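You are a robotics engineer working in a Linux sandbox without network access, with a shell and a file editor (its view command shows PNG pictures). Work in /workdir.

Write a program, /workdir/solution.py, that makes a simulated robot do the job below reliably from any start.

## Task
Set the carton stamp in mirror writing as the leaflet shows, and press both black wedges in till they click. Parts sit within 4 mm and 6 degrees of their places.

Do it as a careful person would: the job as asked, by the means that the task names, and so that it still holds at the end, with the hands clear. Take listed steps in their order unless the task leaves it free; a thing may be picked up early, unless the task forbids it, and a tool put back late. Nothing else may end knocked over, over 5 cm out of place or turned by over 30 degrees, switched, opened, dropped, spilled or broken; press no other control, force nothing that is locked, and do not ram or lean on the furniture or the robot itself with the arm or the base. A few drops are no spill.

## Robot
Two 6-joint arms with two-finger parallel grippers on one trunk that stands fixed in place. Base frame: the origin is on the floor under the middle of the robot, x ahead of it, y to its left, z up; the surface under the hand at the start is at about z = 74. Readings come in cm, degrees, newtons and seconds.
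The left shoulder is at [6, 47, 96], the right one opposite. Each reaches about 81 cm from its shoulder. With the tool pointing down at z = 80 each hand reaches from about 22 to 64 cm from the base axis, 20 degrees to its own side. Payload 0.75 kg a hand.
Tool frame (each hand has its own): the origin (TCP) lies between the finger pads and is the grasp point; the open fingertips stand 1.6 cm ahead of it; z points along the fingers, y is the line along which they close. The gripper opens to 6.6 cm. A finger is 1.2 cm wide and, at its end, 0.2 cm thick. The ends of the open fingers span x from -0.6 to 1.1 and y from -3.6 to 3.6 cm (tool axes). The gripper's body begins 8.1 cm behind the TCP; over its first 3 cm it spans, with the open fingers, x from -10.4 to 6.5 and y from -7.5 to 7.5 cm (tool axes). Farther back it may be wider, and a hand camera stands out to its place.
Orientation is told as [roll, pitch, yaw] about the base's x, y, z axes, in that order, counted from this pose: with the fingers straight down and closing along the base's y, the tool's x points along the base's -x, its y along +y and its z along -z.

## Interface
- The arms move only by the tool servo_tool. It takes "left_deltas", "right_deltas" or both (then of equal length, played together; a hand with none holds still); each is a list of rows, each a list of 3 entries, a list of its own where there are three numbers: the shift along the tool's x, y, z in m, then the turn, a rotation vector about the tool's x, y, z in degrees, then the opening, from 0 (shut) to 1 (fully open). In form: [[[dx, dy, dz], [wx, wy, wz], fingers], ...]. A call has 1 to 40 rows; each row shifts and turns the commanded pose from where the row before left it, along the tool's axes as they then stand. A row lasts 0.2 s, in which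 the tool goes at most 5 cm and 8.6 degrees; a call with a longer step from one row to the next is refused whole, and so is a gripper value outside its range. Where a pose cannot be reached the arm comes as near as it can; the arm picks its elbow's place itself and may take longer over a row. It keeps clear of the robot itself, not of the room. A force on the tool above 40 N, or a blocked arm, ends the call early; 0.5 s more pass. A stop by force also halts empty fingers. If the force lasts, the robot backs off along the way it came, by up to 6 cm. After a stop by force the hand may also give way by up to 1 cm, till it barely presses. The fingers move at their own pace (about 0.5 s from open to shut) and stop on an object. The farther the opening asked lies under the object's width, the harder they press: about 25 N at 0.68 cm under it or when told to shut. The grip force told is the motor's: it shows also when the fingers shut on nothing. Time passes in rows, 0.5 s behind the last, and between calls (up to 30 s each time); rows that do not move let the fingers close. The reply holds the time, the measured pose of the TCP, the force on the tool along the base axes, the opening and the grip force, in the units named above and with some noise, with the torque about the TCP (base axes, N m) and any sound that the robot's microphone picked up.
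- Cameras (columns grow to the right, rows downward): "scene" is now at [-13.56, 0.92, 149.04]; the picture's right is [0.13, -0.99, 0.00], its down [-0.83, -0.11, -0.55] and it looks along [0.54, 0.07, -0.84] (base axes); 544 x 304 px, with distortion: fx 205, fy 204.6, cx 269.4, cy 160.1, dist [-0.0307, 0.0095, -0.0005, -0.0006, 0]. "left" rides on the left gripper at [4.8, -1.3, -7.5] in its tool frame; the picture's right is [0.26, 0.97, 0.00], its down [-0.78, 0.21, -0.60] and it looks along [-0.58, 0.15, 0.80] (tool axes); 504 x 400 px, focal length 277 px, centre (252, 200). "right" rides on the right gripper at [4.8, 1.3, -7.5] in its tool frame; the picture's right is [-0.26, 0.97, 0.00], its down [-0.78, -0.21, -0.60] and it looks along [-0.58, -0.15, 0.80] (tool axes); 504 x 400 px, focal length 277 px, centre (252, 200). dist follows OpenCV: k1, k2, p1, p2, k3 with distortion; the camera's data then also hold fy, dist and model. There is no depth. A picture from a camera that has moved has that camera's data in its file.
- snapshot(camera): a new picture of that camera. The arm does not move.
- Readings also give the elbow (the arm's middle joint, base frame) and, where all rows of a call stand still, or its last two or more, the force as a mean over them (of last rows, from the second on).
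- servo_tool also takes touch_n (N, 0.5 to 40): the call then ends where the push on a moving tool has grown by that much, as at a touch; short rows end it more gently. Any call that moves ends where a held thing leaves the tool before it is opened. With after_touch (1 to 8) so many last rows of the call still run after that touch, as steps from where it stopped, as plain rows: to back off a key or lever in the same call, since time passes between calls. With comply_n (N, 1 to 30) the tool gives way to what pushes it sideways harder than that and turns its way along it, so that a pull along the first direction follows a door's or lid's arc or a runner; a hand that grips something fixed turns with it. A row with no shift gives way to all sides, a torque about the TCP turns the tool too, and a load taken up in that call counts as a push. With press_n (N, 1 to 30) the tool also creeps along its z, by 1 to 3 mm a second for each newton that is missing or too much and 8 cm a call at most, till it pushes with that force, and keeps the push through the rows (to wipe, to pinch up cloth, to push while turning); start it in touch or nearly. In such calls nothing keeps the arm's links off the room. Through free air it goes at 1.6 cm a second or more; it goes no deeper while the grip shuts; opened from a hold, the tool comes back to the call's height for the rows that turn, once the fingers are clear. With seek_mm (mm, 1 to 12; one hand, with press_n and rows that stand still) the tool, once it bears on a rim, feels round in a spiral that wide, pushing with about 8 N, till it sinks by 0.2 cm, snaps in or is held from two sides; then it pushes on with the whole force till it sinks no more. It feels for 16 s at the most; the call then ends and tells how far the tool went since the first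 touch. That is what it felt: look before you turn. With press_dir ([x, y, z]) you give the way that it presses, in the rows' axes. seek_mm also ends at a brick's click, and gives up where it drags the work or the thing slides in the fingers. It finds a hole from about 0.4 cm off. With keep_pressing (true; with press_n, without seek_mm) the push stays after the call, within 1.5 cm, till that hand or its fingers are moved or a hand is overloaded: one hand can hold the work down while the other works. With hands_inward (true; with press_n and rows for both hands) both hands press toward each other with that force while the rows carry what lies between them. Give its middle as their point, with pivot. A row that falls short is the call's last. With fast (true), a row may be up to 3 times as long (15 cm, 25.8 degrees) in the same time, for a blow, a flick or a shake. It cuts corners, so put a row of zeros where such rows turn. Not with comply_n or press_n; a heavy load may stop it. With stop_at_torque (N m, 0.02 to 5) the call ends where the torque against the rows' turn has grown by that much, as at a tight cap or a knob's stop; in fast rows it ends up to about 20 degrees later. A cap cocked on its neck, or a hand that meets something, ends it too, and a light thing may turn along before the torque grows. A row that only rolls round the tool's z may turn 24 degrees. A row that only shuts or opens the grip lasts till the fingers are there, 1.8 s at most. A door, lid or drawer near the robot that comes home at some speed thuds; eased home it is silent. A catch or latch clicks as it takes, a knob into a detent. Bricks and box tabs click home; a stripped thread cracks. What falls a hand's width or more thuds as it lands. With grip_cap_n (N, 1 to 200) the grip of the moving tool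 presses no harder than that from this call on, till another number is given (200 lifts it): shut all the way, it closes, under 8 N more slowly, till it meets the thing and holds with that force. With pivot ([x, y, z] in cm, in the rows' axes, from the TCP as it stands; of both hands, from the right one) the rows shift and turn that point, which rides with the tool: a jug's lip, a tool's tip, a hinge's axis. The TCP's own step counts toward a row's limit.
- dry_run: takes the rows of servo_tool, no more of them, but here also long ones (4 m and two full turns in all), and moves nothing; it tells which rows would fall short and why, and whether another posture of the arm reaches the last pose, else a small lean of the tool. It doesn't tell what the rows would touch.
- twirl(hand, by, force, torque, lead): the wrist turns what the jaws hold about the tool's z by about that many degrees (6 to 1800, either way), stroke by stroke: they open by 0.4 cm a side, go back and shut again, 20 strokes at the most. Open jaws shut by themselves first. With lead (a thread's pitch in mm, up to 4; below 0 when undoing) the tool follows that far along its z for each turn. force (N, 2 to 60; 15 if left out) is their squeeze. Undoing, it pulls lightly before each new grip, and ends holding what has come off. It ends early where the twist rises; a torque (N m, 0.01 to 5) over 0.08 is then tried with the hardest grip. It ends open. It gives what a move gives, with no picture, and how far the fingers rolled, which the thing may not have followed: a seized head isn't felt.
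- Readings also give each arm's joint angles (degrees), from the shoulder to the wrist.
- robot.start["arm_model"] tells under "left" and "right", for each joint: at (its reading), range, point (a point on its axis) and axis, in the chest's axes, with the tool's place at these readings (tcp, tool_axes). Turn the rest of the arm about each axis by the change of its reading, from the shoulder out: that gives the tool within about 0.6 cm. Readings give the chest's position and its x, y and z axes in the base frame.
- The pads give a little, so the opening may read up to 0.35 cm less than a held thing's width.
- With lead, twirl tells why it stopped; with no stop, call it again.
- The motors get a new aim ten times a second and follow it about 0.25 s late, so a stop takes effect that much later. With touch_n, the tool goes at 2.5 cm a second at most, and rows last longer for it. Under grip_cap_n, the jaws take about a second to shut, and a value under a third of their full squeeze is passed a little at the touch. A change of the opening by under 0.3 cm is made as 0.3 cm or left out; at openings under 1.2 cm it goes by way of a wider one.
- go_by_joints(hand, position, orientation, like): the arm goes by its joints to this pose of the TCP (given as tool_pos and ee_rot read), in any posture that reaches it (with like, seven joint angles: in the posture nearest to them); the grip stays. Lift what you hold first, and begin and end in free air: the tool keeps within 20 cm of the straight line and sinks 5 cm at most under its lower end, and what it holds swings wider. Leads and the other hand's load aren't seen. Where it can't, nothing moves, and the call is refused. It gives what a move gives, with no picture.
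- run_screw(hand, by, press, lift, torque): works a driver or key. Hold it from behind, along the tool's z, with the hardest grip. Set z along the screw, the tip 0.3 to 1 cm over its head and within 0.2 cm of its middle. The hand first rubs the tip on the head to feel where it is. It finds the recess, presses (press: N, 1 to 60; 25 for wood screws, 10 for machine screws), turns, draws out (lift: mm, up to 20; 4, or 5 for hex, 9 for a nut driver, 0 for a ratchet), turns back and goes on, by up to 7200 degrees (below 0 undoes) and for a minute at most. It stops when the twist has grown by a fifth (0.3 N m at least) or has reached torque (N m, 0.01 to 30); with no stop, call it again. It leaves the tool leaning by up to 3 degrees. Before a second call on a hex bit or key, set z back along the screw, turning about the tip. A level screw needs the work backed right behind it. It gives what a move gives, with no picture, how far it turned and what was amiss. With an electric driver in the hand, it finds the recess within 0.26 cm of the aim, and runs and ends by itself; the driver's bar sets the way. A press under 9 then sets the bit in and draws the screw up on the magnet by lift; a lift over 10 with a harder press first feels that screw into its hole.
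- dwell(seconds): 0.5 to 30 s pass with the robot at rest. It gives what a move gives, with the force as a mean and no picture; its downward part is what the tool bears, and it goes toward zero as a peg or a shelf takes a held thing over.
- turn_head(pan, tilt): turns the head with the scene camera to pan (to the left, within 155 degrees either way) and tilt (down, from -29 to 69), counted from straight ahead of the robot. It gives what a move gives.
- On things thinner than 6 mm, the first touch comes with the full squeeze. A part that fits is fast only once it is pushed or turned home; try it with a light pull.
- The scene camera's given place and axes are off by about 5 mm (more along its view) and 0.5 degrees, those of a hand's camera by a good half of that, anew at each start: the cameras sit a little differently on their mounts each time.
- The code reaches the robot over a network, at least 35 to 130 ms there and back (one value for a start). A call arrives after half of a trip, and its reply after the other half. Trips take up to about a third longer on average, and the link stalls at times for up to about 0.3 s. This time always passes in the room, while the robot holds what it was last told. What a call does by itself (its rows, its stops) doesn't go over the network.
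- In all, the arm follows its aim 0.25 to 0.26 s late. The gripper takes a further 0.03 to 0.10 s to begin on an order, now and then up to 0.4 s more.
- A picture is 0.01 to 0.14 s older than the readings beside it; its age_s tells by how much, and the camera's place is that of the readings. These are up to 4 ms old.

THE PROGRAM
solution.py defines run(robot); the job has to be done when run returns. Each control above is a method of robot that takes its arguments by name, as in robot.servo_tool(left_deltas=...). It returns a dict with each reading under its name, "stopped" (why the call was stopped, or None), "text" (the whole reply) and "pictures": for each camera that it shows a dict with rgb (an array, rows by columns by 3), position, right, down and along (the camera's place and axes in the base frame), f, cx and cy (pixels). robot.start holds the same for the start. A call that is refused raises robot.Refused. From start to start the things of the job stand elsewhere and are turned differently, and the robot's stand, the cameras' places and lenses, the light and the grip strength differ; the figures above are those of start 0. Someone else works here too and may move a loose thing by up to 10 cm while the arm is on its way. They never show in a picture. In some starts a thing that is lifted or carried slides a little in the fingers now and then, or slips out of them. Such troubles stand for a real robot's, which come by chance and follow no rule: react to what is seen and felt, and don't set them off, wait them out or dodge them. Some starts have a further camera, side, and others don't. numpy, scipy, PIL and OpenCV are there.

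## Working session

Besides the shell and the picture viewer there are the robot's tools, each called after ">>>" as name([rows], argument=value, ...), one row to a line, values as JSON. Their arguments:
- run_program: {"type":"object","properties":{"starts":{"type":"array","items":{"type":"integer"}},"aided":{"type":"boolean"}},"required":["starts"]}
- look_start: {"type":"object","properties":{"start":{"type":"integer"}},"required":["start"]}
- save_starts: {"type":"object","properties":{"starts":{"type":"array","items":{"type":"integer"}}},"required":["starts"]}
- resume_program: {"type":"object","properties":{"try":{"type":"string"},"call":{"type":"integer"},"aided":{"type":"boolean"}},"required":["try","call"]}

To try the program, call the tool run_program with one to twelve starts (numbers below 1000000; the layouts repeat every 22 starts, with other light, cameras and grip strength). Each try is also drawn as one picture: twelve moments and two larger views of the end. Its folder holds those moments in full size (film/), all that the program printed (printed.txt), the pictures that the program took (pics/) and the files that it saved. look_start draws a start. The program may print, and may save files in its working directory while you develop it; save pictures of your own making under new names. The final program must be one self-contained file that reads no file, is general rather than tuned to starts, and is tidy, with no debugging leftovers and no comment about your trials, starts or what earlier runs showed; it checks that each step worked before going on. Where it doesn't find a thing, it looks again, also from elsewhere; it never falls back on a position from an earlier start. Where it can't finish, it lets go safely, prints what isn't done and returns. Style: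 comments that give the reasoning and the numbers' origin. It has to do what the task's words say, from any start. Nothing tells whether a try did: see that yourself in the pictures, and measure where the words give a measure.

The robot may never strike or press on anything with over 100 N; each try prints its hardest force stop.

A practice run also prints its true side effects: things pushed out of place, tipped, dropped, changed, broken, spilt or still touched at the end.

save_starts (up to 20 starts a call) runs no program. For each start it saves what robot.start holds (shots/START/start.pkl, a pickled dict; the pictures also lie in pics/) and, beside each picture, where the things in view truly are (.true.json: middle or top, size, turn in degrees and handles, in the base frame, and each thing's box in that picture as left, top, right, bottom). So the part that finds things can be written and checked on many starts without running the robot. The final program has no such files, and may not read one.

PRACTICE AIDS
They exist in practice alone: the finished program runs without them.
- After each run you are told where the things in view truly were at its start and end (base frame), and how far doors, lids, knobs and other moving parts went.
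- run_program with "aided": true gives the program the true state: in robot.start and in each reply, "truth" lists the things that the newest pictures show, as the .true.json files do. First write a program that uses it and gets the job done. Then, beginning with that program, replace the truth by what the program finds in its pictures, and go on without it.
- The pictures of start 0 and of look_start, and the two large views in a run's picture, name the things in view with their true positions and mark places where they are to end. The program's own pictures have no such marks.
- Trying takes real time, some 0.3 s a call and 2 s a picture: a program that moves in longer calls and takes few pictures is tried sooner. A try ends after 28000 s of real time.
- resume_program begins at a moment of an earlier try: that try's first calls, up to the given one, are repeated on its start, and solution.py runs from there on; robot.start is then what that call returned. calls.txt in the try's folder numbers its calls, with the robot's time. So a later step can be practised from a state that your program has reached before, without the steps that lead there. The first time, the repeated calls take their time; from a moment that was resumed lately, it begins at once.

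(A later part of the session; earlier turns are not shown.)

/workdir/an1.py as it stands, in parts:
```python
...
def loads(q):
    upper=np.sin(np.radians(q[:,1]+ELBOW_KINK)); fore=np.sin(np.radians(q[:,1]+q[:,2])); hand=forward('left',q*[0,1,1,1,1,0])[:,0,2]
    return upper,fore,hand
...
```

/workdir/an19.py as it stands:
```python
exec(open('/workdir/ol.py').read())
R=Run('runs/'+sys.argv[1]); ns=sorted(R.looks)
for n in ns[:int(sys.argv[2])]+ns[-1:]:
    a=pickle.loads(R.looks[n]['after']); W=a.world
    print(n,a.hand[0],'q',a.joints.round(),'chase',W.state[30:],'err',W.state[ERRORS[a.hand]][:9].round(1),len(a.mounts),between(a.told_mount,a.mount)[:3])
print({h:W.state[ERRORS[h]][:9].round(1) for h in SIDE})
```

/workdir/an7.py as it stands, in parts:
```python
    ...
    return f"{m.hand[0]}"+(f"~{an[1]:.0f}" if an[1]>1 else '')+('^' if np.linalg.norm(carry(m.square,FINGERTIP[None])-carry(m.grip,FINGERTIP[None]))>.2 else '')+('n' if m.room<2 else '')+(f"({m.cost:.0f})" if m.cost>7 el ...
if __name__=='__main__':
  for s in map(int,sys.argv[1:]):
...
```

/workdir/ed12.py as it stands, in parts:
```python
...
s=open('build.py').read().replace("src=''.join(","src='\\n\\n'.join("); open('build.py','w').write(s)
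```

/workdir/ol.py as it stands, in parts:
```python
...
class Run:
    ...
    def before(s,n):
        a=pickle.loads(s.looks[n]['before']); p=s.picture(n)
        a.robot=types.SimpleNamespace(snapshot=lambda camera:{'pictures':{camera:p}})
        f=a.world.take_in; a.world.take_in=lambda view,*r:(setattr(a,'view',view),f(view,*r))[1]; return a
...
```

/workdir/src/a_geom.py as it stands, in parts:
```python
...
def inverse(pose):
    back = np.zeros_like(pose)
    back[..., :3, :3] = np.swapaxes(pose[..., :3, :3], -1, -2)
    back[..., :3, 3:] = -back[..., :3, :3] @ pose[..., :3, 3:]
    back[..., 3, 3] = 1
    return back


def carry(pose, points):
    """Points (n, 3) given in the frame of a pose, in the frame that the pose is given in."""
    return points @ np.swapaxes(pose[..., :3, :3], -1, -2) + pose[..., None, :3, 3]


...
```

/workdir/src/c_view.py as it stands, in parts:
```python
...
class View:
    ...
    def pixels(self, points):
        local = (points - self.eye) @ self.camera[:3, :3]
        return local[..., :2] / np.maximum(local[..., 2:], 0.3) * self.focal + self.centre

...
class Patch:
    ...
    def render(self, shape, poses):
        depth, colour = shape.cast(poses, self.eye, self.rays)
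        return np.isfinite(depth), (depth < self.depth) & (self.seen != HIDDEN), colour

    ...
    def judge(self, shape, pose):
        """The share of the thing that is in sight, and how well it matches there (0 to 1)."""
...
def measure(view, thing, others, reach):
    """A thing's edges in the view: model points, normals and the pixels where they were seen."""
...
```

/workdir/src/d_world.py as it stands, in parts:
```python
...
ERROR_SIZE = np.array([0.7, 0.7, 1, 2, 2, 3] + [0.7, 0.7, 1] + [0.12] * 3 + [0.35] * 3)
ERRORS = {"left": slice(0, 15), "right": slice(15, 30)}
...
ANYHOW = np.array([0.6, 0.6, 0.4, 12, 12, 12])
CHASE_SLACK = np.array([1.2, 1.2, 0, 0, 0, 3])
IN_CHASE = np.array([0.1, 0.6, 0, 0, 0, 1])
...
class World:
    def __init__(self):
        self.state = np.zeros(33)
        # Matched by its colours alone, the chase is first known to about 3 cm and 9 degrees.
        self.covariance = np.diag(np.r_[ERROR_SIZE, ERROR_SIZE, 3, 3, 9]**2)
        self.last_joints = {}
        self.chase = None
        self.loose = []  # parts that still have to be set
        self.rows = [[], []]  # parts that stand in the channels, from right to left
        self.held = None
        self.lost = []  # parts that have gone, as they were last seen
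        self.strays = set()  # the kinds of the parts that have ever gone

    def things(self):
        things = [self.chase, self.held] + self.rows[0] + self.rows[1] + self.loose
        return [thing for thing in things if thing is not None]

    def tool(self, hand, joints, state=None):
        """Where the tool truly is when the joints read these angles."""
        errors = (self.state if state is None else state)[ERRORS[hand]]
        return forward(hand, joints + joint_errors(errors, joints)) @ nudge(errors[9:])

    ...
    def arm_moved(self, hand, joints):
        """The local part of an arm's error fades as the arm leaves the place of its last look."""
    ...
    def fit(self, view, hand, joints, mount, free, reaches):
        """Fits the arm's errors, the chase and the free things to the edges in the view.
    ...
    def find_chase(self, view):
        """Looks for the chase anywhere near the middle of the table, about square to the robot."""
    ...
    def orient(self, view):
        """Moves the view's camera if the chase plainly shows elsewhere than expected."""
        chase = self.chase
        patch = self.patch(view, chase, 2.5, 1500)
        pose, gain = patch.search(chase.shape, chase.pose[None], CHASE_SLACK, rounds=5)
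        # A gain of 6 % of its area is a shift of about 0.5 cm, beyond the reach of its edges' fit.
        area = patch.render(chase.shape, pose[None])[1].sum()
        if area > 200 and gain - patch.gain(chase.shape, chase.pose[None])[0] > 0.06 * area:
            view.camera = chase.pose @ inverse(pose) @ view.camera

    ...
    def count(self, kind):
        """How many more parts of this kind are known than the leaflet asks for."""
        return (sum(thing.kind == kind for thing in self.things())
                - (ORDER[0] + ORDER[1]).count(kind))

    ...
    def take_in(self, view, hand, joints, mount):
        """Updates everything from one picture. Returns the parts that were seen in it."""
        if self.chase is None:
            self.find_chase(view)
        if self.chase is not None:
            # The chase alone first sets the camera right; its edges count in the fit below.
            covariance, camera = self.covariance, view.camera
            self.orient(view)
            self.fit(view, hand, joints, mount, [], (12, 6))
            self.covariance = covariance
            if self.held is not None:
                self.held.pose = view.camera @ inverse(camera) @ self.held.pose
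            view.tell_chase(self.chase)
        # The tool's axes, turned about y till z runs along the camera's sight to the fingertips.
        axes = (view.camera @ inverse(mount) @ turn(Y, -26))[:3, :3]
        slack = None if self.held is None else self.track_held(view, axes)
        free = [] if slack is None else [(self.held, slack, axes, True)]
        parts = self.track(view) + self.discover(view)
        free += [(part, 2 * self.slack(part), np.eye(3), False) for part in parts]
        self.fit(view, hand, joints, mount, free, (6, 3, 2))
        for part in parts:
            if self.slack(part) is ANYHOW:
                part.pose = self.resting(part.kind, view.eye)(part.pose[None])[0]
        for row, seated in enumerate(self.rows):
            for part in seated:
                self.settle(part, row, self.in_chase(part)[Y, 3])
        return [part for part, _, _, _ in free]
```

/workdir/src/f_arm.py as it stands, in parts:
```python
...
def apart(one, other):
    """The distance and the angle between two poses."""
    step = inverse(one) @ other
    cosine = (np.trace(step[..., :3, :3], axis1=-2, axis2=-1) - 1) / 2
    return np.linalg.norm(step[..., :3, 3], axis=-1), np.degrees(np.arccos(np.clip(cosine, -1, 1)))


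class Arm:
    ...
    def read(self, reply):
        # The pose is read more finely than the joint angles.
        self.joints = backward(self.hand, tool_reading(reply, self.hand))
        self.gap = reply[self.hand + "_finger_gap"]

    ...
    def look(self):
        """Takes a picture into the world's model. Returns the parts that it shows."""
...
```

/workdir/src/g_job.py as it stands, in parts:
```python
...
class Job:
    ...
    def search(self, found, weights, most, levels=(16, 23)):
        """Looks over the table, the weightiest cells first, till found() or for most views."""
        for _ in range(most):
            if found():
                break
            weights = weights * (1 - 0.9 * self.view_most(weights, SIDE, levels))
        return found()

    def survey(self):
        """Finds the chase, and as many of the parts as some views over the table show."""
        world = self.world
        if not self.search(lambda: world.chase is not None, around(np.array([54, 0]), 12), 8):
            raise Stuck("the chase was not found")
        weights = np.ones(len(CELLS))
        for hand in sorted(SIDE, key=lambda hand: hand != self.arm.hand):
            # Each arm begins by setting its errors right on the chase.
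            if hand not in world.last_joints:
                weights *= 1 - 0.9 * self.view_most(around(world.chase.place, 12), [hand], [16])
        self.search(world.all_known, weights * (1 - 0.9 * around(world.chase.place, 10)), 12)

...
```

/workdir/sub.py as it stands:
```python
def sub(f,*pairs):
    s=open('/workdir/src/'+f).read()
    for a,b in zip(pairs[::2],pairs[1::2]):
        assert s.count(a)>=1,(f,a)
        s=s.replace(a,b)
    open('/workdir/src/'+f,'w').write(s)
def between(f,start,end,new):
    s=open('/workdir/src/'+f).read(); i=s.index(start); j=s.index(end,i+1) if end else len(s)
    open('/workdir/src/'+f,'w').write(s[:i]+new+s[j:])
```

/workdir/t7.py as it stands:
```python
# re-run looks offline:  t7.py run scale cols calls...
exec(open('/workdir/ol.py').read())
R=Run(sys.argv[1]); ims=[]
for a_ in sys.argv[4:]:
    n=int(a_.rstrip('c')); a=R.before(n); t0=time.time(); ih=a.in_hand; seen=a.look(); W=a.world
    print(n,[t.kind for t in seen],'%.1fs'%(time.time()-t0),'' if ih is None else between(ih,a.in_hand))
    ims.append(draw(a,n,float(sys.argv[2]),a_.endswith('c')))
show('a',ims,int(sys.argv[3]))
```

```bash
cd /workdir && cat > t10.py <<'EOF'
# first looks: redo with current code, print chase, share of edges fitting
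exec(open('/workdir/ol.py').read())
def quality(a):
    W=a.world; v=a.view; ch=W.chase
    local,normals,seen=measure(v,ch,[t for t in W.things() if t is not ch],6)
    miss=np.sum((seen-v.pixels(carry(ch.pose,local)))*normals,1)
    patch=W.patch(v,ch,2.5,1500)
    return len(miss), np.sum(np.abs(miss)<1.2), patch.judge(ch.shape,ch.pose)
for name in sys.argv[1:]:
    R=Run('runs/'+name); ns=sorted(R.looks)
    fin=pickle.loads(R.looks[ns[-1]]['after']).world
    for n in ns[:2]:
        a=R.before(n); a.look(); W=a.world
        if W.chase is None: print(name,n,'no chase'); continue
        print(name,n,a.hand[0],'chase',W.state[30:],'final',fin.state[30:],'q',quality(a),'sd',np.sqrt(np.diag(W.covariance))[30:], 'err',W.state[ERRORS[a.hand]][:9].round(1))
EOF
python t10.py $(ls runs | grep -E '^02[123]')
```

```text
021_start13 3 l chase [52.3  -1.47 -3.77] final [53.91 -0.74 -0.64] q (294, np.int64(273), (np.float64(0.995), np.float64(0.9849246231155779))) sd [0.45 0.41 0.74] err [-0.4  0.  -0.2  3.3  1.9 -1.6  0.  -0.1  0.3]
021_start13 6 r chase [53.66 -0.76 -0.96] final [53.91 -0.74 -0.64] q (295, np.int64(191), (np.float64(0.9320987654320988), np.float64(0.9768211920529801))) sd [0.28 0.31 0.6 ] err [-0.5 -1.4  1.4  1.8  2.5 -4.9 -0.9  0.5  0.4]
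021_start14 3 l chase [51.98 -6.38 -4.57] final [54.23 -5.52 -0.6 ] q (316, np.int64(314), (np.float64(1.0), np.float64(0.9826732673267327))) sd [0.55 0.44 0.81] err [-0.2  0.1 -0.1  2.   0.8 -1.1  0.1 -0.   0.1]
021_start14 6 r chase [54.37 -5.74 -0.18] final [54.23 -5.52 -0.6 ] q (284, np.int64(253), (np.float64(0.8934010152284264), np.float64(0.9734848484848485))) sd [0.34 0.34 0.68] err [-0.3  0.   0.1  0.7  3.3  1.7  0.   0.   0.5]
021_start2 3 l chase [54.65  5.96  2.05] final [54.44  5.79  0.55] q (286, np.int64(286), (np.float64(0.9467005076142132), np.float64(0.9892761394101877))) sd [0.42 0.42 0.79] err [ 0.5  0.2  0.1 -3.8 -0.3  1.3  0.1  0.  -0. ]
021_start2 6 r chase [54.05  6.11  0.16] final [54.44  5.79  0.55] q (305, np.int64(274), (np.float64(0.9502617801047121), np.float64(0.9614325068870524))) sd [0.27 0.31 0.61] err [-0.4  0.2 -0.2  3.3 -0.9  1.8  0.1 -0.1 -0.1]
021_start3 3 l chase [54.43 -4.46 -0.17] final [54.05 -4.94 -0.35] q (300, np.int64(299), (np.float64(0.9928057553956835), np.float64(0.9758454106280193))) sd [0.48 0.42 0.76] err [ 0.5  0.3 -0.1 -2.2  0.2 -1.8  0.2 -0.   0. ]
021_start3 6 r chase [54.07 -4.44 -0.4 ] final [54.05 -4.94 -0.35] q (283, np.int64(259), (np.float64(0.9514563106796117), np.float64(0.9608843537414966))) sd [0.31 0.32 0.66] err [-0.2  0.3 -0.4  1.   0.2  1.2  0.2 -0.1  0. ]
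021_start5 3 l chase [54.06  5.06 -0.4 ] final [54.33  4.89 -0.14] q (278, np.int64(278), (np.float64(0.9123711340206185), np.float64(0.9717514124293786))) sd [0.42 0.43 0.77] err [-0.   0.1  0.1 -0.   0.   0.3  0.1  0.   0. ]
021_start5 6 r chase [54.11  5.07  0.27] final [54.33  4.89 -0.14] q (303, np.int64(245), (np.float64(0.9461172741679873), np.float64(0.9715242881072027))) sd [0.28 0.31 0.69] err [-0.4 -0.   0.2  1.5  3.3 -0.8 -0.   0.1  0.5]
021_start6 3 l chase [55.14 -4.19  2.89] final [53.94 -4.66  0.58] q (290, np.int64(287), (np.float64(0.9953271028037384), np.float64(0.971830985915493))) sd [0.5  0.44 0.79] err [ 0.5  0.3  0.  -3.5  0.  -2.5  0.2  0.   0. ]
021_start6 6 r chase [54.45 -4.65  2.24] final [53.94 -4.66  0.58] q (282, np.int64(233), (np.float64(0.9098228663446055), np.float64(0.9823008849557522))) sd [0.33 0.34 0.7 ] err [ 0.1  0.5 -0.7 -1.8  2.1 -2.8  0.3 -0.3  0.3]
022_start0 3 l chase [54.34  5.41  1.92] final [53.98  5.17  0.03] q (277, np.int64(277), (np.float64(0.928388746803069), np.float64(0.9807162534435262))) sd [0.42 0.43 0.79] err [ 0.2  0.   0.  -1.4 -0.4  0.9  0.   0.  -0.1]
022_start0 6 r chase [54.1   5.38  1.46] final [53.98  5.17  0.03] q (250, np.int64(199), (np.float64(0.9310344827586207), np.float64(0.9858906525573192))) sd [0.3  0.33 0.81] err [-0.3  0.1 -0.   0.6  1.1  1.3  0.1 -0.   0.2]
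022_start1 3 l chase [54.96  5.83  2.34] final [54.04  4.98 -0.13] q (277, np.int64(276), (np.float64(0.9196891191709845), np.float64(0.9859154929577465))) sd [0.41 0.43 0.77] err [ 0.4  0.3  0.2 -2.4 -0.8  1.   0.2  0.1 -0.1]
022_start1 6 r chase [54.39  5.2   1.22] final [54.04  4.98 -0.13] q (217, np.int64(209), (np.float64(0.8662674650698603), np.float64(0.9792626728110599))) sd [0.3  0.33 0.79] err [ 0.9  0.9 -0.6 -5.2 -1.3 -4.4  0.7 -0.2 -0.2]
022_start15 3 l chase [52.68 -6.06 -3.06] final [53.94 -5.7  -0.76] q (310, np.int64(307), (np.float64(1.0), np.float64(0.9658536585365853))) sd [0.47 0.4  0.74] err [-0.6  0.  -0.1  3.8  0.9  1.4  0.  -0.1  0.1]
022_start15 6 r chase [53.68 -5.41 -1.31] final [53.94 -5.7  -0.76] q (308, np.int64(301), (np.float64(0.9899244332493703), np.float64(0.9643765903307888))) sd [0.26 0.29 0.46] err [-1.3 -0.3  0.3  1.8  1.9  0.7 -0.2  0.1  0.3]
022_start2 3 l chase [54.63  5.96  1.96] final [54.34  5.78  0.62] q (285, np.int64(285), (np.float64(0.9413265306122449), np.float64(0.989159891598916))) sd [0.42 0.42 0.79] err [ 0.5  0.2  0.1 -3.7 -0.2  1.1  0.1  0.1 -0. ]
022_start2 6 r chase [54.09  6.1   0.2 ] final [54.34  5.78  0.62] q (305, np.int64(275), (np.float64(0.9476439790575916), np.float64(0.9613259668508287))) sd [0.27 0.31 0.61] err [-0.4  0.2 -0.2  3.4 -0.9  1.6  0.1 -0.1 -0.1]
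022_start6 3 l chase [56.27 -3.7   5.41] final [53.62 -4.8   0.13] q (289, np.int64(288), (np.float64(0.9953161592505855), np.float64(0.9670588235294117))) sd [0.5  0.44 0.79] err [ 0.6  0.1  0.3 -4.2 -1.7 -0.3  0.1  0.1 -0.3]
022_start6 6 r chase [54.4  -4.65  2.12] final [53.62 -4.8   0.13] q (282, np.int64(233), (np.float64(0.9064516129032258), np.float64(0.9875444839857651))) sd [0.33 0.34 0.71] err [ 0.1  0.5 -0.7 -1.5  2.1 -2.9  0.3 -0.3  0.3]
022_start7 3 l chase [54.1   5.72  2.11] final [53.6   5.24  0.25] q (262, np.int64(262), (np.float64(0.825974025974026), np.float64(0.9685534591194969))) sd [0.39 0.4  0.75] err [ 0.1  0.3 -0.  -1.5  1.3  2.1  0.2 -0.   0.2]
022_start7 6 r chase [53.96  5.73  2.92] final [53.6   5.24  0.25] q (231, np.int64(196), (np.float64(0.8805970149253731), np.float64(0.9905838041431262))) sd [0.3  0.32 0.78] err [-0.3  0.3 -0.5  0.1  1.   3.   0.2 -0.2  0.1]
023_start16 3 l chase [57.51 -2.76  4.57] final [53.98  0.02 -0.42] q (210, np.int64(182), (np.float64(0.9976525821596244), np.float64(0.9835294117647059))) sd [0.83 0.59 1.56] err [ 0.2  0.4  0.3  1.6 -3.7 -5.4  0.3  0.1 -0.6]
023_start16 6 r chase [54.77 -2.58 -1.16] final [53.98  0.02 -0.42] q (307, np.int64(287), (np.float64(0.9368686868686869), np.float64(0.9460916442048517))) sd [0.27 0.32 0.52] err [-3.1 -0.   0.3 -0.8  2.7  4.  -0.   0.1  0.4]
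023_start31 3 l chase [54.04 -5.8  -0.65] final [54.28 -5.3  -0.06] q (334, np.int64(334), (np.float64(1.0), np.float64(0.9666666666666667))) sd [0.69 0.49 1.52] err [-0.1  0.  -0.1  1.7 -1.4  0.3  0.  -0.  -0.2]
023_start31 6 r chase [54.43 -5.6  -0.15] final [54.28 -5.3  -0.06] q (252, np.int64(238), (np.float64(0.9540983606557377), np.float64(0.9828178694158075))) sd [0.29 0.3  0.65] err [ 0.6 -0.   0.1 -2.9 -0.1 -3.7 -0.   0.  -0. ]
023_start35 3 l chase [53.46 -1.32 -0.99] final [53.81 -0.71 -0.89] q (289, np.int64(265), (np.float64(0.975), np.float64(0.9769230769230769))) sd [0.61 0.48 1.21] err [ 0.   0.1 -0.1  3.  -0.5  0.5  0.1 -0.1 -0.1]
023_start35 6 r chase [53.36 -0.29 -2.2 ] final [53.81 -0.71 -0.89] q (224, np.int64(183), (np.float64(0.889937106918239), np.float64(0.9752650176678446))) sd [0.29 0.32 0.63] err [-1.2 -2.3  1.4  5.4  0.7 -7.4 -1.4  0.5  0.1]
023_start36 3 l chase [53.   -6.35 -2.57] final [54.12 -5.66 -0.64] q (316, np.int64(313), (np.float64(1.0), np.float64(0.9656862745098039))) sd [1.09 0.58 1.83] err [ 0.   0.2  0.   2.5 -0.5 -0.1  0.1  0.  -0.1]
023_start36 6 r chase [53.91 -5.45 -1.37] final [54.12 -5.66 -0.64] q (303, np.int64(299), (np.float64(0.9722921914357683), np.float64(0.9637305699481865))) sd [0.27 0.3  0.47] err [-0.9 -0.1  0.4  1.   1.3  2.2 -0.1  0.1  0.2]
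023_start38 3 l chase [55.    0.84 -0.21] final [53.84  0.02 -0.62] q (267, np.int64(266), (np.float64(0.8751926040061633), np.float64(0.9665492957746479))) sd [0.46 0.51 1.36] err [ 0.2  0.2  0.2 -4.9 -1.5 -3.3  0.2  0.1 -0.2]
023_start38 6 r chase [54.24  0.3  -0.18] final [53.84  0.02 -0.62] q (246, np.int64(224), (np.float64(0.9169435215946844), np.float64(0.980072463768116))) sd [0.3  0.36 0.92] err [-0.8  0.5 -0.7  1.   1.1  3.2  0.3 -0.3  0.2]
023_start40 3 l chase [53.53 -5.91 -0.93] final [54.42 -4.9   0.03] q (304, np.int64(303), (np.float64(0.9975490196078431), np.float64(0.9828009828009828))) sd [1.1  0.58 1.84] err [-0.   0.1 -0.   2.5 -0.4  0.4  0.1 -0.  -0.1]
023_start40 6 r chase [53.94 -5.11 -0.77] final [54.42 -4.9   0.03] q (268, np.int64(257), (np.float64(0.944153577661431), np.float64(0.9722735674676525))) sd [0.33 0.33 0.66] err [-0.7 -0.5  0.9  3.6 -0.1  2.8 -0.3  0.3 -0. ]
023_start41 3 l chase [54.6  -5.32  2.72] final [53.7  -5.03  0.14] q (310, np.int64(308), (np.float64(1.0), np.float64(0.9783132530120482))) sd [1.02 0.58 1.78] err [-0.   0.1 -0.1  1.5 -0.5  0.4  0.  -0.  -0.1]
023_start41 6 r chase [53.99 -5.07  1.03] final [53.7  -5.03  0.14] q (237, np.int64(224), (np.float64(0.9369951534733441), np.float64(0.9706896551724138))) sd [0.32 0.33 0.67] err [-0.1  0.   0.7 -2.9 -0.2 -1.3  0.   0.2 -0. ]
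```

```bash
cd /workdir && python an19.py 023_start16 14 && python t7.py runs/023_start16 1.5 2 3 3c
```

```text
3 l q [ 28.  20.  93.  55.  37. 103.] chase [57.51 -2.76  4.57] err [ 0.2  0.4  0.3  1.6 -3.7 -5.4  0.3  0.1 -0.6] 1 [-0.06 -0.26  0.53]
6 r q [20. 29. 93. 66. 33. 90.] chase [54.77 -2.58 -1.16] err [-3.1 -0.   0.3 -0.8  2.7  4.  -0.   0.1  0.4] 1 [ 0.07  0.06 -0.04]
8 r q [  15.    8.  100.  -13.   54. -142.] chase [54.92 -2.31 -1.62] err [-2.5 -0.4  0.4 -0.5  1.5  4.4  0.2  0.2  0.7] 2 [ 0.07  0.06 -0.04]
10 r q [ 55.  36.  60.  24.  54. 131.] chase [55.02 -2.1  -1.96] err [-2.3 -0.4  0.3 -0.4  1.7  4.8  0.3  0.3  0.2] 2 [ 0.07  0.06 -0.04]
12 r q [  78.   52.   38.  -36.   51. -135.] chase [55.04 -1.96 -2.41] err [-2.1 -0.4  0.5 -0.2  1.5  5.   0.1  0.4  0. ] 3 [ 0.07  0.06 -0.04]
14 r q [ -6.  24.  81.  28.  47. 124.] chase [55.09 -1.92 -2.28] err [-2.1 -0.4  0.4 -0.2  1.7  4.8  0.2  0.4 -0. ] 4 [ 0.07  0.06 -0.04]
16 r q [  60.   48.   45.  -38.   48. -131.] chase [55.09 -1.93 -2.23] err [-2.2 -0.4  0.3 -0.2  1.7  4.8  0.3  0.4  0. ] 5 [ 0.07  0.06 -0.04]
19 l q [ -6.  24.  81.  24.  47. 143.] chase [55.09 -1.93 -2.26] err [-2.  -0.2  0.2 -0.3  2.5 -9.5 -0.1  0.1  0.4] 2 [-0.06 -0.26  0.53]
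21 l q [   8.  -15.  126.  -15.   51. -125.] chase [55.12 -1.99 -2.19] err [-1.5 -0.8 -0.4 -2.5  1.4 -6.9  0.6  0.1  1.3] 3 [-0.06 -0.26  0.53]
23 l q [ 62.  53.  37.  37.  51. 138.] chase [55.12 -1.99 -2.19] err [-1.5 -0.8 -0.4 -2.5  1.4 -6.9  0.6  0.1  1.3] 3 [-0.06 -0.26  0.53]
25 l q [ 31.  15. 102. -56.  34. -91.] chase [55.08 -1.96 -2.06] err [-1.4 -0.6 -0.5 -3.   1.5 -6.   0.4 -0.   1. ] 4 [-0.06 -0.26  0.53]
27 l q [  66.   53.   37.  -32.   52. -125.] chase [55.31 -2.19 -1.94] err [-1.1 -0.5 -0.9 -2.4  1.4 -6.5  0.9  0.1  0.7] 5 [-0.06 -0.26  0.53]
30 r q [ 37.  32.  96.  11.  36. 155.] chase [55.29 -2.18 -2.11] err [-2.5 -0.4  0.4 -0.1  1.6  4.6  0.3  0.3  0.2] 5 [ 0.07  0.06 -0.04]
32 r q [ 12.   6. 131.  87.  31.  56.] chase [55.3  -2.14 -2.2 ] err [-2.5 -0.6  0.5 -0.2  1.5  4.6  0.5  0.3  0.2] 5 [ 0.07  0.06 -0.04]
427 l q [19. 33. 95. 81. 31. 81.] chase [53.98  0.02 -0.42] err [ 1.6 -0.4  0.2 -5.2 -0.2 -2.5  1.3 -0.7 -0.1] 5 [-0.06 -0.26  0.53]
{'left': array([ 1.6, -0.4,  0.2, -5.2, -0.2, -2.5,  1.3, -0.7, -0.1]), 'right': array([-0.3,  0.4, -0.2, -0.1,  1.6,  4.8, -0.3,  0. ,  0.4])}
3 ['arrow', 'R', 'wedge'] 1.1s 
3 ['arrow', 'R', 'wedge'] 1.0s 
```

View /workdir/v/a.png

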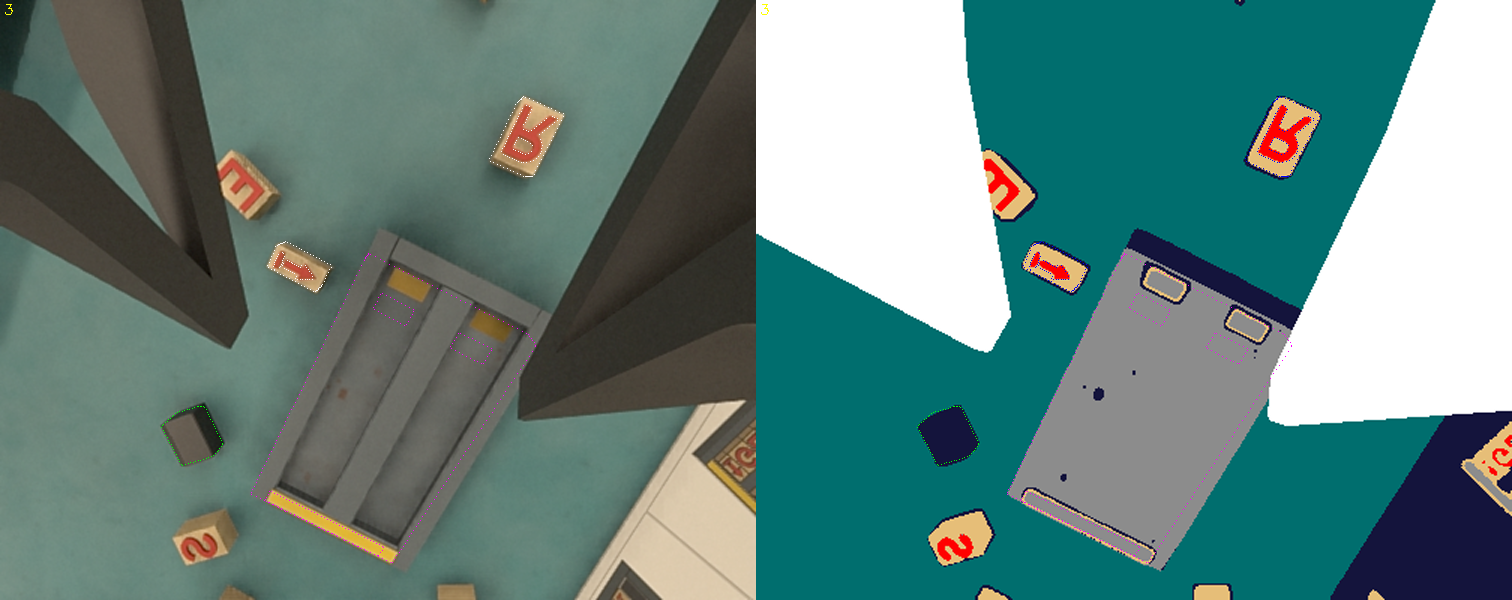

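```bash
cd /workdir && nproc && cat > t11.py <<'EOF'
# robustness of first looks under extra arm errors; variants
import os
os.environ['OMP_NUM_THREADS']='1'; os.environ['OPENBLAS_NUM_THREADS']='1'
exec(open('/workdir/ol.py').read())
cv2.setNumThreads(1)
from multiprocessing import Pool
def inl(W,v):
    ch=W.chase
    local,normals,seen=measure(v,ch,[],3)
    miss=np.sum((seen-v.pixels(carry(ch.pose,local)))*normals,1)
    return int(np.sum(np.abs(miss)<1.2))
VAR={'now':([1.2,1.2,0,0,0,3],(12,6),5,0.06),
     'z':([1.2,1.2,1,0,0,3],(12,6),5,0.06),
     'z7':([1.2,1.2,1,0,0,3],(12,6),7,0.04),
     'wide':([1.2,1.2,0,0,0,3],(24,12,6),5,0.06),
     'zwide':([1.2,1.2,1,0,0,3],(24,12,6),6,0.06),
     'z18':([1.2,1.2,1,0,0,3],(18,12,6),6,0.06),
     }
def one(args):
    name,k=args
    R=Run('runs/'+name); n=sorted(R.looks)[k]; out={}
    for vn,(sl,reaches,rounds,thr) in VAR.items():
        res=[]
        for t in range(8):
            a=R.before(n); W=a.world
            if t: W.state[ERRORS[a.hand]][:9]+=np.random.default_rng(t+100*k).normal(size=9)*ERROR_SIZE[:9]*0.9
            def take_in(view,hand,joints,mount):
                if W.chase is None: W.find_chase(view)
                if W.chase is None: res.append(-1); return []
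                chase=W.chase; patch=W.patch(view,chase,2.5,1500)
                pose,gain=patch.search(chase.shape,chase.pose[None],np.array(sl),rounds=rounds)
                area=patch.render(chase.shape,pose[None])[1].sum()
                if area>200 and gain-patch.gain(chase.shape,chase.pose[None])[0]>thr*area:
                    view.camera=chase.pose@inverse(pose)@view.camera
                c=W.covariance; W.fit(view,hand,joints,mount,[],reaches); W.covariance=c
                W.fit(view,hand,joints,mount,[],(6,3,2)); res.append(inl(W,view)); return []
            W.take_in=take_in; a.look()
        out[vn]=res
    best=max(max(r) for r in out.values())
    return name,k,best,{vn:''.join('x' if r<0 else '.' if r>0.9*best else 'o' if r>0.8*best else 'F' for r in res) for vn,res in out.items()}
if __name__=='__main__':
    jobs=[(n,k) for n in sys.argv[1:] for k in (0,1)]
    tot={v:'' for v in VAR}
    with Pool(os.cpu_count()) as p:
        for name,k,best,o in p.imap(one,jobs):
            print(name,k,best,' '.join(o.values()),flush=True)
            for v in o: tot[v]+=o[v]
    print({v:{c:s.count(c) for c in 'xFo'} for v,s in tot.items()})
EOF
time timeout 570 python t11.py $(ls runs | grep -E '^02[13]')
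```

```text
2
021_start13 0 271 ........ ........ ........ ........ ........ ........
021_start13 1 253 FF.....F .F...... .......F .......F ........ .......F
021_start14 0 315 ........ ........ ........ ........ ........ ........
021_start14 1 258 .......F .......F ........ ........ ........ ........
021_start2 0 286 .....F.. ........ ........ ........ ........ ........
021_start2 1 274 ..F..... ........ ........ ........ ........ ........
021_start3 0 300 ........ ........ ........ ........ ........ ........
021_start3 1 266 ........ ........ ........ ........ ........ ........
021_start5 0 278 ........ ........ ........ ........ ........ ........
021_start5 1 258 .......F .......F ........ .......F .......F .......F
021_start6 0 288 ........ .....F.. ........ ........ ........ ........
021_start6 1 252 .......o .o.....F .......F ........ ........ .......o
023_start16 0 309 F...F.F. ........ ........ ........ ........ ......F.
023_start16 1 288 ..F..... .....F.. ........ ........ ........ ........
023_start31 0 334 ........ ........ ........ ........ ........ ........
023_start31 1 240 ........ ........ ........ ........ ........ ........
023_start35 0 272 ........ ........ ........ ........ ........ ........
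023_start35 1 259 FF.F...F .F.....F .......F .......F ........ .......F
023_start36 0 316 ........ ........ ........ ........ ........ ........
023_start36 1 299 ..F..... ........ ........ ........ ........ ........
023_start38 0 266 ........ ........ ........ ........ ........ ........
023_start38 1 227 ........ ........ ........ ........ ........ ........
023_start40 0 302 ........ ........ ........ ........ ........ ........
023_start40 1 256 ........ ........ ........ ........ ........ ........
023_start41 0 308 ........ ........ ........ ........ ........ ........
023_start41 1 225 .......F ........ ........ ........ ........ ........
{'now': {'x': 0, 'F': 17, 'o': 1}, 'z': {'x': 0, 'F': 8, 'o': 1}, 'z7': {'x': 0, 'F': 3, 'o': 0}, 'wide': {'x': 0, 'F': 3, 'o': 0}, 'zwide': {'x': 0, 'F': 1, 'o': 0}, 'z18': {'x': 0, 'F': 4, 'o': 1}}
real	1m31.027s
user	2m42.017s
sys	0m11.653s
```

```bash
cd /workdir && cat > t12.py <<'EOF'
exec(open('/workdir/ol.py').read())
for name in sys.argv[1:]:
    R=Run('runs/'+name); out=[]
    for n in sorted(R.looks):
        b=pickle.loads(R.looks[n]['before']); a=pickle.loads(R.looks[n]['after'])
        if b.world.chase is None: continue
        b.world.arm_moved(a.hand,a.joints); d=a.world.state-b.world.state
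        out.append((n,d@np.linalg.solve(b.world.covariance,d)))
    v=np.array([o[1] for o in out])
    print(name,len(v),'median %.1f p90 %.1f'%(np.median(v),np.percentile(v,90)),[(n,round(x)) for n,x in out if x>25])
EOF
python t12.py $(ls runs | grep -E '^02[123]')
```

```text
021_start13 135 median 2.0 p90 6.6 [(16, 38), (41, 26)]
021_start14 170 median 1.9 p90 7.4 [(335, 31)]
021_start2 56 median 1.3 p90 4.3 []
021_start3 151 median 0.7 p90 2.8 [(549, 26)]
021_start5 123 median 1.0 p90 4.7 []
021_start6 17 median 3.2 p90 7.3 []
022_start0 116 median 1.0 p90 4.9 [(335, 37)]
022_start1 130 median 1.6 p90 4.6 []
022_start15 114 median 1.1 p90 4.5 []
022_start2 119 median 1.1 p90 3.5 []
022_start6 104 median 1.4 p90 5.2 []
022_start7 105 median 1.0 p90 3.2 [(16, 51), (104, 54)]
023_start16 110 median 4.3 p90 22.1 [(6, 51), (27, 26), (40, 333), (42, 29), (54, 281), (56, 103), (58, 31), (60, 133), (62, 36), (83, 36), (116, 31)]
023_start31 105 median 0.7 p90 3.1 []
023_start35 101 median 0.9 p90 5.5 [(6, 50), (10, 34), (30, 29)]
023_start36 99 median 0.9 p90 2.9 []
023_start38 89 median 1.5 p90 4.3 []
023_start40 97 median 1.1 p90 2.7 []
023_start41 102 median 0.8 p90 2.7 []
```

```bash
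cd /workdir && cp -r src src_023 && python - <<'EOF'
exec(open('sub.py').read())
sub('src/d_world.py',
"CHASE_SLACK = np.array([1.2, 1.2, 0, 0, 0, 3])","CHASE_SLACK = np.array([1.2, 1.2, 1, 0, 0, 3])",
"""        self.last_joints = {}
""","""        self.last_joints = {}
        self.oriented = set()  # the hands whose errors have been set right on the chase
""",
"CHASE_SLACK, rounds=5)","CHASE_SLACK, rounds=6)",
"""            # The chase alone first sets the camera right; its edges count in the fit below.
            covariance, camera = self.covariance, view.camera
            self.orient(view)
            self.fit(view, hand, joints, mount, [], (12, 6))
            self.covariance = covariance
""","""            # The chase alone first sets the camera right; its edges count in the fit below.
            # At a hand's first look they may lie 5 degrees off, which is 24 px.
            covariance, camera = self.covariance, view.camera
            self.orient(view)
            self.fit(view, hand, joints, mount, [], (12, 6) if hand in self.oriented else (24, 12, 6))
            self.covariance = covariance
            self.oriented.add(hand)
""")
sub('src/g_job.py',"if hand not in world.last_joints:","if hand not in world.oriented:")
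EOF
cat > t13.py <<'EOF'
# replay looks with current code; report those where the camera (relative to chase) ends elsewhere than logged
import os
os.environ['OMP_NUM_THREADS']='1'; os.environ['OPENBLAS_NUM_THREADS']='1'
exec(open('/workdir/ol.py').read())
cv2.setNumThreads(1)
from multiprocessing import Pool
def one(name):
    R=Run('runs/'+name); out=[]; ns=sorted(R.looks)
    for i,n in enumerate(ns):
        a=R.before(n); a.world.oriented={R.looks[m]['hand'] for m in ns[:i]}; a.look(); b=pickle.loads(R.looks[n]['after'])
        d,ang=apart(inverse(a.world.chase.pose)@a.tool(),inverse(b.world.chase.pose)@b.tool())
        if d>0.1 or ang>0.5: out.append((n,round(float(d),2),round(float(ang),1)))
    return name,len(ns),out
if __name__=='__main__':
    with Pool(2) as p:
        for r in p.imap(one,sys.argv[1:]): print(*r,flush=True)
EOF
time timeout 575 python t13.py 023_start16 023_start35 023_start31 023_start40 022_start0 022_start7 022_start1 022_start15
```

```text
023_start16 111 []
023_start35 102 []
023_start31 106 []
023_start40 98 []
022_start0 117 []
022_start7 106 []
022_start1 131 []
022_start15 115 []Traceback (most recent call last):
  File "<stdin>", line 2, in <module>
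  File "<string>", line 2, in sub
FileNotFoundError: [Errno 2] No such file or directory: '/workdir/src/src/d_world.py'

real	2m53.879s
user	5m39.283s
sys	0m4.023s
```

```bash
cd /workdir && python - <<'EOF'
exec(open('sub.py').read())
sub('d_world.py',
"CHASE_SLACK = np.array([1.2, 1.2, 0, 0, 0, 3])","CHASE_SLACK = np.array([1.2, 1.2, 1, 0, 0, 3])",
"""        self.last_joints = {}
""","""        self.last_joints = {}
        self.oriented = set()  # the hands whose errors have been set right on the chase
""",
"CHASE_SLACK, rounds=5)","CHASE_SLACK, rounds=6)",
"""            # The chase alone first sets the camera right; its edges count in the fit below.
            covariance, camera = self.covariance, view.camera
            self.orient(view)
            self.fit(view, hand, joints, mount, [], (12, 6))
            self.covariance = covariance
""","""            # The chase alone first sets the camera right; its edges count in the fit below.
            # At a hand's first look they may lie 5 degrees off, which is 24 px.
            reaches = (12, 6) if hand in self.oriented else (24, 12, 6)
            self.oriented.add(hand)
            covariance, camera = self.covariance, view.camera
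            self.orient(view)
            self.fit(view, hand, joints, mount, [], reaches)
            self.covariance = covariance
""")
sub('g_job.py',"if hand not in world.last_joints:","if hand not in world.oriented:")
EOF
diff -r src src_023; time timeout 575 python t13.py 023_start16 023_start35 023_start31 023_start40 022_start0 022_start7 022_start1 022_start15 023_start36 023_start38 023_start41 022_start2 022_start6
```

```text
diff -r src/d_world.py src_023/d_world.py
16c16
< CHASE_SLACK = np.array([1.2, 1.2, 1, 0, 0, 3])
---
> CHASE_SLACK = np.array([1.2, 1.2, 0, 0, 0, 3])
44d43
<         self.oriented = set()  # the hands whose errors have been set right on the chase
159c158
<         pose, gain = patch.search(chase.shape, chase.pose[None], CHASE_SLACK, rounds=6)
---
>         pose, gain = patch.search(chase.shape, chase.pose[None], CHASE_SLACK, rounds=5)
434,436d432
<             # At a hand's first look they may lie 5 degrees off, which is 24 px.
<             reaches = (12, 6) if hand in self.oriented else (24, 12, 6)
<             self.oriented.add(hand)
439c435
<             self.fit(view, hand, joints, mount, [], reaches)
---
>             self.fit(view, hand, joints, mount, [], (12, 6))
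diff -r src/g_job.py src_023/g_job.py
86c86
<             if hand not in world.oriented:
---
>             if hand not in world.last_joints:
023_start16 111 [(3, 4.17, 4.8), (40, 0.2, 0.5)]
023_start35 102 [(6, 1.59, 4.0)]
023_start31 106 []
023_start40 98 []
022_start0 117 []
022_start7 106 []
022_start1 131 []
022_start15 115 []
023_start36 100 []
023_start38 90 []
023_start41 103 []
022_start2 120 []
022_start6 105 []
real	4m46.018s
user	8m58.074s
sys	0m5.040s
```

```bash
cd /workdir && cat build.py && cat dev_tail.py | head -80 && python build.py dev -
```

```text
import sys, glob, pickle, zlib, base64
# build.py final | dev [extra.py] [run_dir call]
src='\n\n'.join(open(f).read() for f in sorted(glob.glob('/workdir/src/?_*.py')))
a=sys.argv[1:]
if a[0]!='final':
    tail=open('/workdir/dev_tail.py').read(); extra=''
    if len(a)>1 and a[1]!='-': extra=open(a[1]).read()
    if len(a)>2:
        L=pickle.loads(zlib.decompress(open(a[2]+'/log.pkl','rb').read())); n=int(a[3])
        m=[m for m in L['marks'] if m[0]==n][0]; enc=lambda b:base64.b64encode(zlib.compress(b)).decode()
        extra+=f"\nRESUME=({n},'{enc(m[2])}','{enc(pickle.dumps(L['free']))}')\n"; print('resume at',m[:2])
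    src+=tail.replace('#EXTRA',extra)
open('/workdir/solution.py','w').write(src); compile(src,'s','exec')


# ======================= DEV ONLY =======================
import sys, types, pickle, time, traceback, base64, zlib
_m = types.ModuleType('sol'); sys.modules['sol'] = _m
for _c in (Thing, World, Arm, Job, Move, View):
    _c.__module__ = 'sol'; setattr(_m, _c.__name__, _c)
def _gs(self): return {k: (None if k == 'robot' else (True if k == 'view' and v is not None else v)) for k, v in self.__dict__.items() if k != 'free'}
Arm.__getstate__ = _gs
np.set_printoptions(precision=2, suppress=True, linewidth=200)
LOG = dict(calls=[], looks=[], marks=[], follows=[], lines=[])
class Rec:
    def __init__(self, robot, n=0): self.r, self.start, self.Refused, self.n, self.truth, self.t = robot, robot.start, robot.Refused, n, None, 0
    def __getattr__(self, name):
        def call(**kw):
            r = getattr(self.r, name)(**kw); self.n += 1
            self.t = r.get('t', self.t)
            d = {k: v for k, v in r.items() if k != 'pictures'}
            if name == 'snapshot':
                d['pic'] = {k: v for k, v in r['pictures'][kw['camera']].items() if k != 'rgb'}; self.truth = r.get('truth')
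            else: self.truth = d.pop('truth', self.truth)
            LOG['calls'].append((self.n, name, {k: (len(v) if 'deltas' in k else v) for k, v in kw.items()}, d))
            if name != 'snapshot':
                if r['stopped']: say('   STOP', r['stopped'])
                for l in r['text'].split('\n'):
                    if not l.startswith(('left_', 'right_', 't:', 'chest', 'head', 'left joints', 'right joints', 'stopped')): say('   TEXT', l[:200])
            r.pop('truth', None)
            return r
        return call
def say(*a):
    LOG['lines'].append(f"{REC.n:4d} " + ' '.join(str(x) for x in a))
def tname(n): return {'arrow block':'arrow','goblet block':'goblet','locking wedge':'wedge','stamp chase':'chase'}.get(n) or (n.split()[1].upper() if n.startswith('letter') else n)
def _wrap(cls, name, before=None, after=None):
    f = getattr(cls, name)
    def g(self, *a, **k):
        c = before(self, *a, **k) if before else None
        r = f(self, *a, **k)
        if after: after(self, c, r, *a, **k)
        return r
    setattr(cls, name, g)
def _lb(self): return pickle.dumps(self), time.process_time()
def _la(self, c, r):
    W = self.world; errs = []
    for t in ([W.chase] if W.chase else []) + list(r):
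        T = [x for x in (REC.truth or []) if tname(x['name']) == t.kind]
        if T:
            x = min(T, key=lambda x: np.linalg.norm(x['centre'] - t.place)); d = t.place - x['centre']
            if t.kind == 'wedge' and t is not W.held and t in W.loose:
                errs.append(f"[lead {t.lead:.1f} tilt {x['tilt']} z{t.pose[2, 2]:.0f} dyaw {(heading(t.pose, Y) - 90 - x['yaw'] + 180) % 360 - 180:.0f}]")
            if np.linalg.norm(d) > (0.3 if t is W.held else 0.5 if t is W.chase else 1.0): errs.append(f"{t.kind}{'*' if t is W.held else ''}{d.round(1)}")
    LOG['looks'].append(dict(n=REC.n, hand=self.hand, before=c[0], after=pickle.dumps(self), truth=REC.truth))
    say('  look', self.hand[0], ' '.join(t.kind[:2] for t in r), '|', *errs, f"{time.process_time() - c[1]:.1f}s" if time.process_time() - c[1] > 1.5 else '')
_wrap(Arm, 'look', _lb, _la)
def _fb(self, path, *a, **k): return self.joints.copy(), self.aim.copy()
def _fa(self, c, r, path, free=True, fast=False):
    path = np.atleast_2d(path)
    LOG['follows'].append(dict(n=REC.n, hand=self.hand, q0=c[0], aim0=c[1], path=path[-12:], q=self.joints.copy(), aim=self.aim.copy(), free=free, fast=fast, ok=True, held=self.in_hand is not None))
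_wrap(Arm, 'follow', _fb, _fa)
Upset.__init__ = lambda s, m: (say('   UPSET', m), Exception.__init__(s, m))[1]
_wrap(World, 'read_sign', lambda s, v, pa, p: p.kind, lambda s, c, r, v, pa, p: say('   REREAD', c, p.kind, p.place) if c != p.kind and p in s.loose else None)
_wrap(World, 'orient', lambda s, v: v.camera, lambda s, c, r, v: say('   ORIENT', (inverse(v.camera @ inverse(c)) @ s.chase.pose)[:2, 3] - s.chase.place[:2]) if c is not v.camera else None)
_wrap(Job, 'lower', lambda s, t: REC.n, lambda s, c, r, t: say('   lower', REC.n - c, s.arm.tool()[:3, 3] - t[:3, 3]))
_wrap(World, 'forget', lambda s, p: say('   FORGET', p.kind, p.place))
_wrap(Arm, 'trim', lambda s, *a: REC.n, lambda s, c, r, tool, tol: say('   trim', REC.n - c, s.tool()[:3, 3] - tool[:3, 3]) if REC.n - c > 1 else None)
_wrap(Arm, 'grip', None, lambda s, c, r, gap: say('   grip', s.gap) if gap == 0 else None)
def _mark(name):
    def b(self, *a, **k):
        LOG['marks'].append((REC.n, name, pickle.dumps(self)))
        desc = []
        for x in a:
            if isinstance(x, Move): desc.append(f"{x.part.kind} {x.part.place.round(1)} {x.hand} w{x.width} sk{apart(x.grip, x.square)[1]:.0f} cost {x.cost:.1f} q{self.world.joints(x.hand, x.tool()).round()} goal {None if x.goal is None else x.goal[:3, 3].round(1)}")
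            elif isinstance(x, Thing): desc.append(f"{x.kind} {x.place.round(1)} sure {x.lead:.1f}")
            elif isinstance(x, (str, int, float)): desc.append(x if not isinstance(x, float) else round(x, 2))
        say(name.upper(), *desc)
    _wrap(Job, name, b, lambda s, c, r, *a, **k: say(' ', name, '->', r) if r is False else None)
for _n in 'survey inspect pick set_down load block_home wedge_home recover put_aside rescue take'.split():
    if hasattr(Job, _n): _mark(_n)
_wrap(Job, 'advance', lambda s, row: LOG['marks'].append((REC.n, 'advance', pickle.dumps(s))))
def dev_main(job):
    if RESUME: job.survey = lambda: None
```

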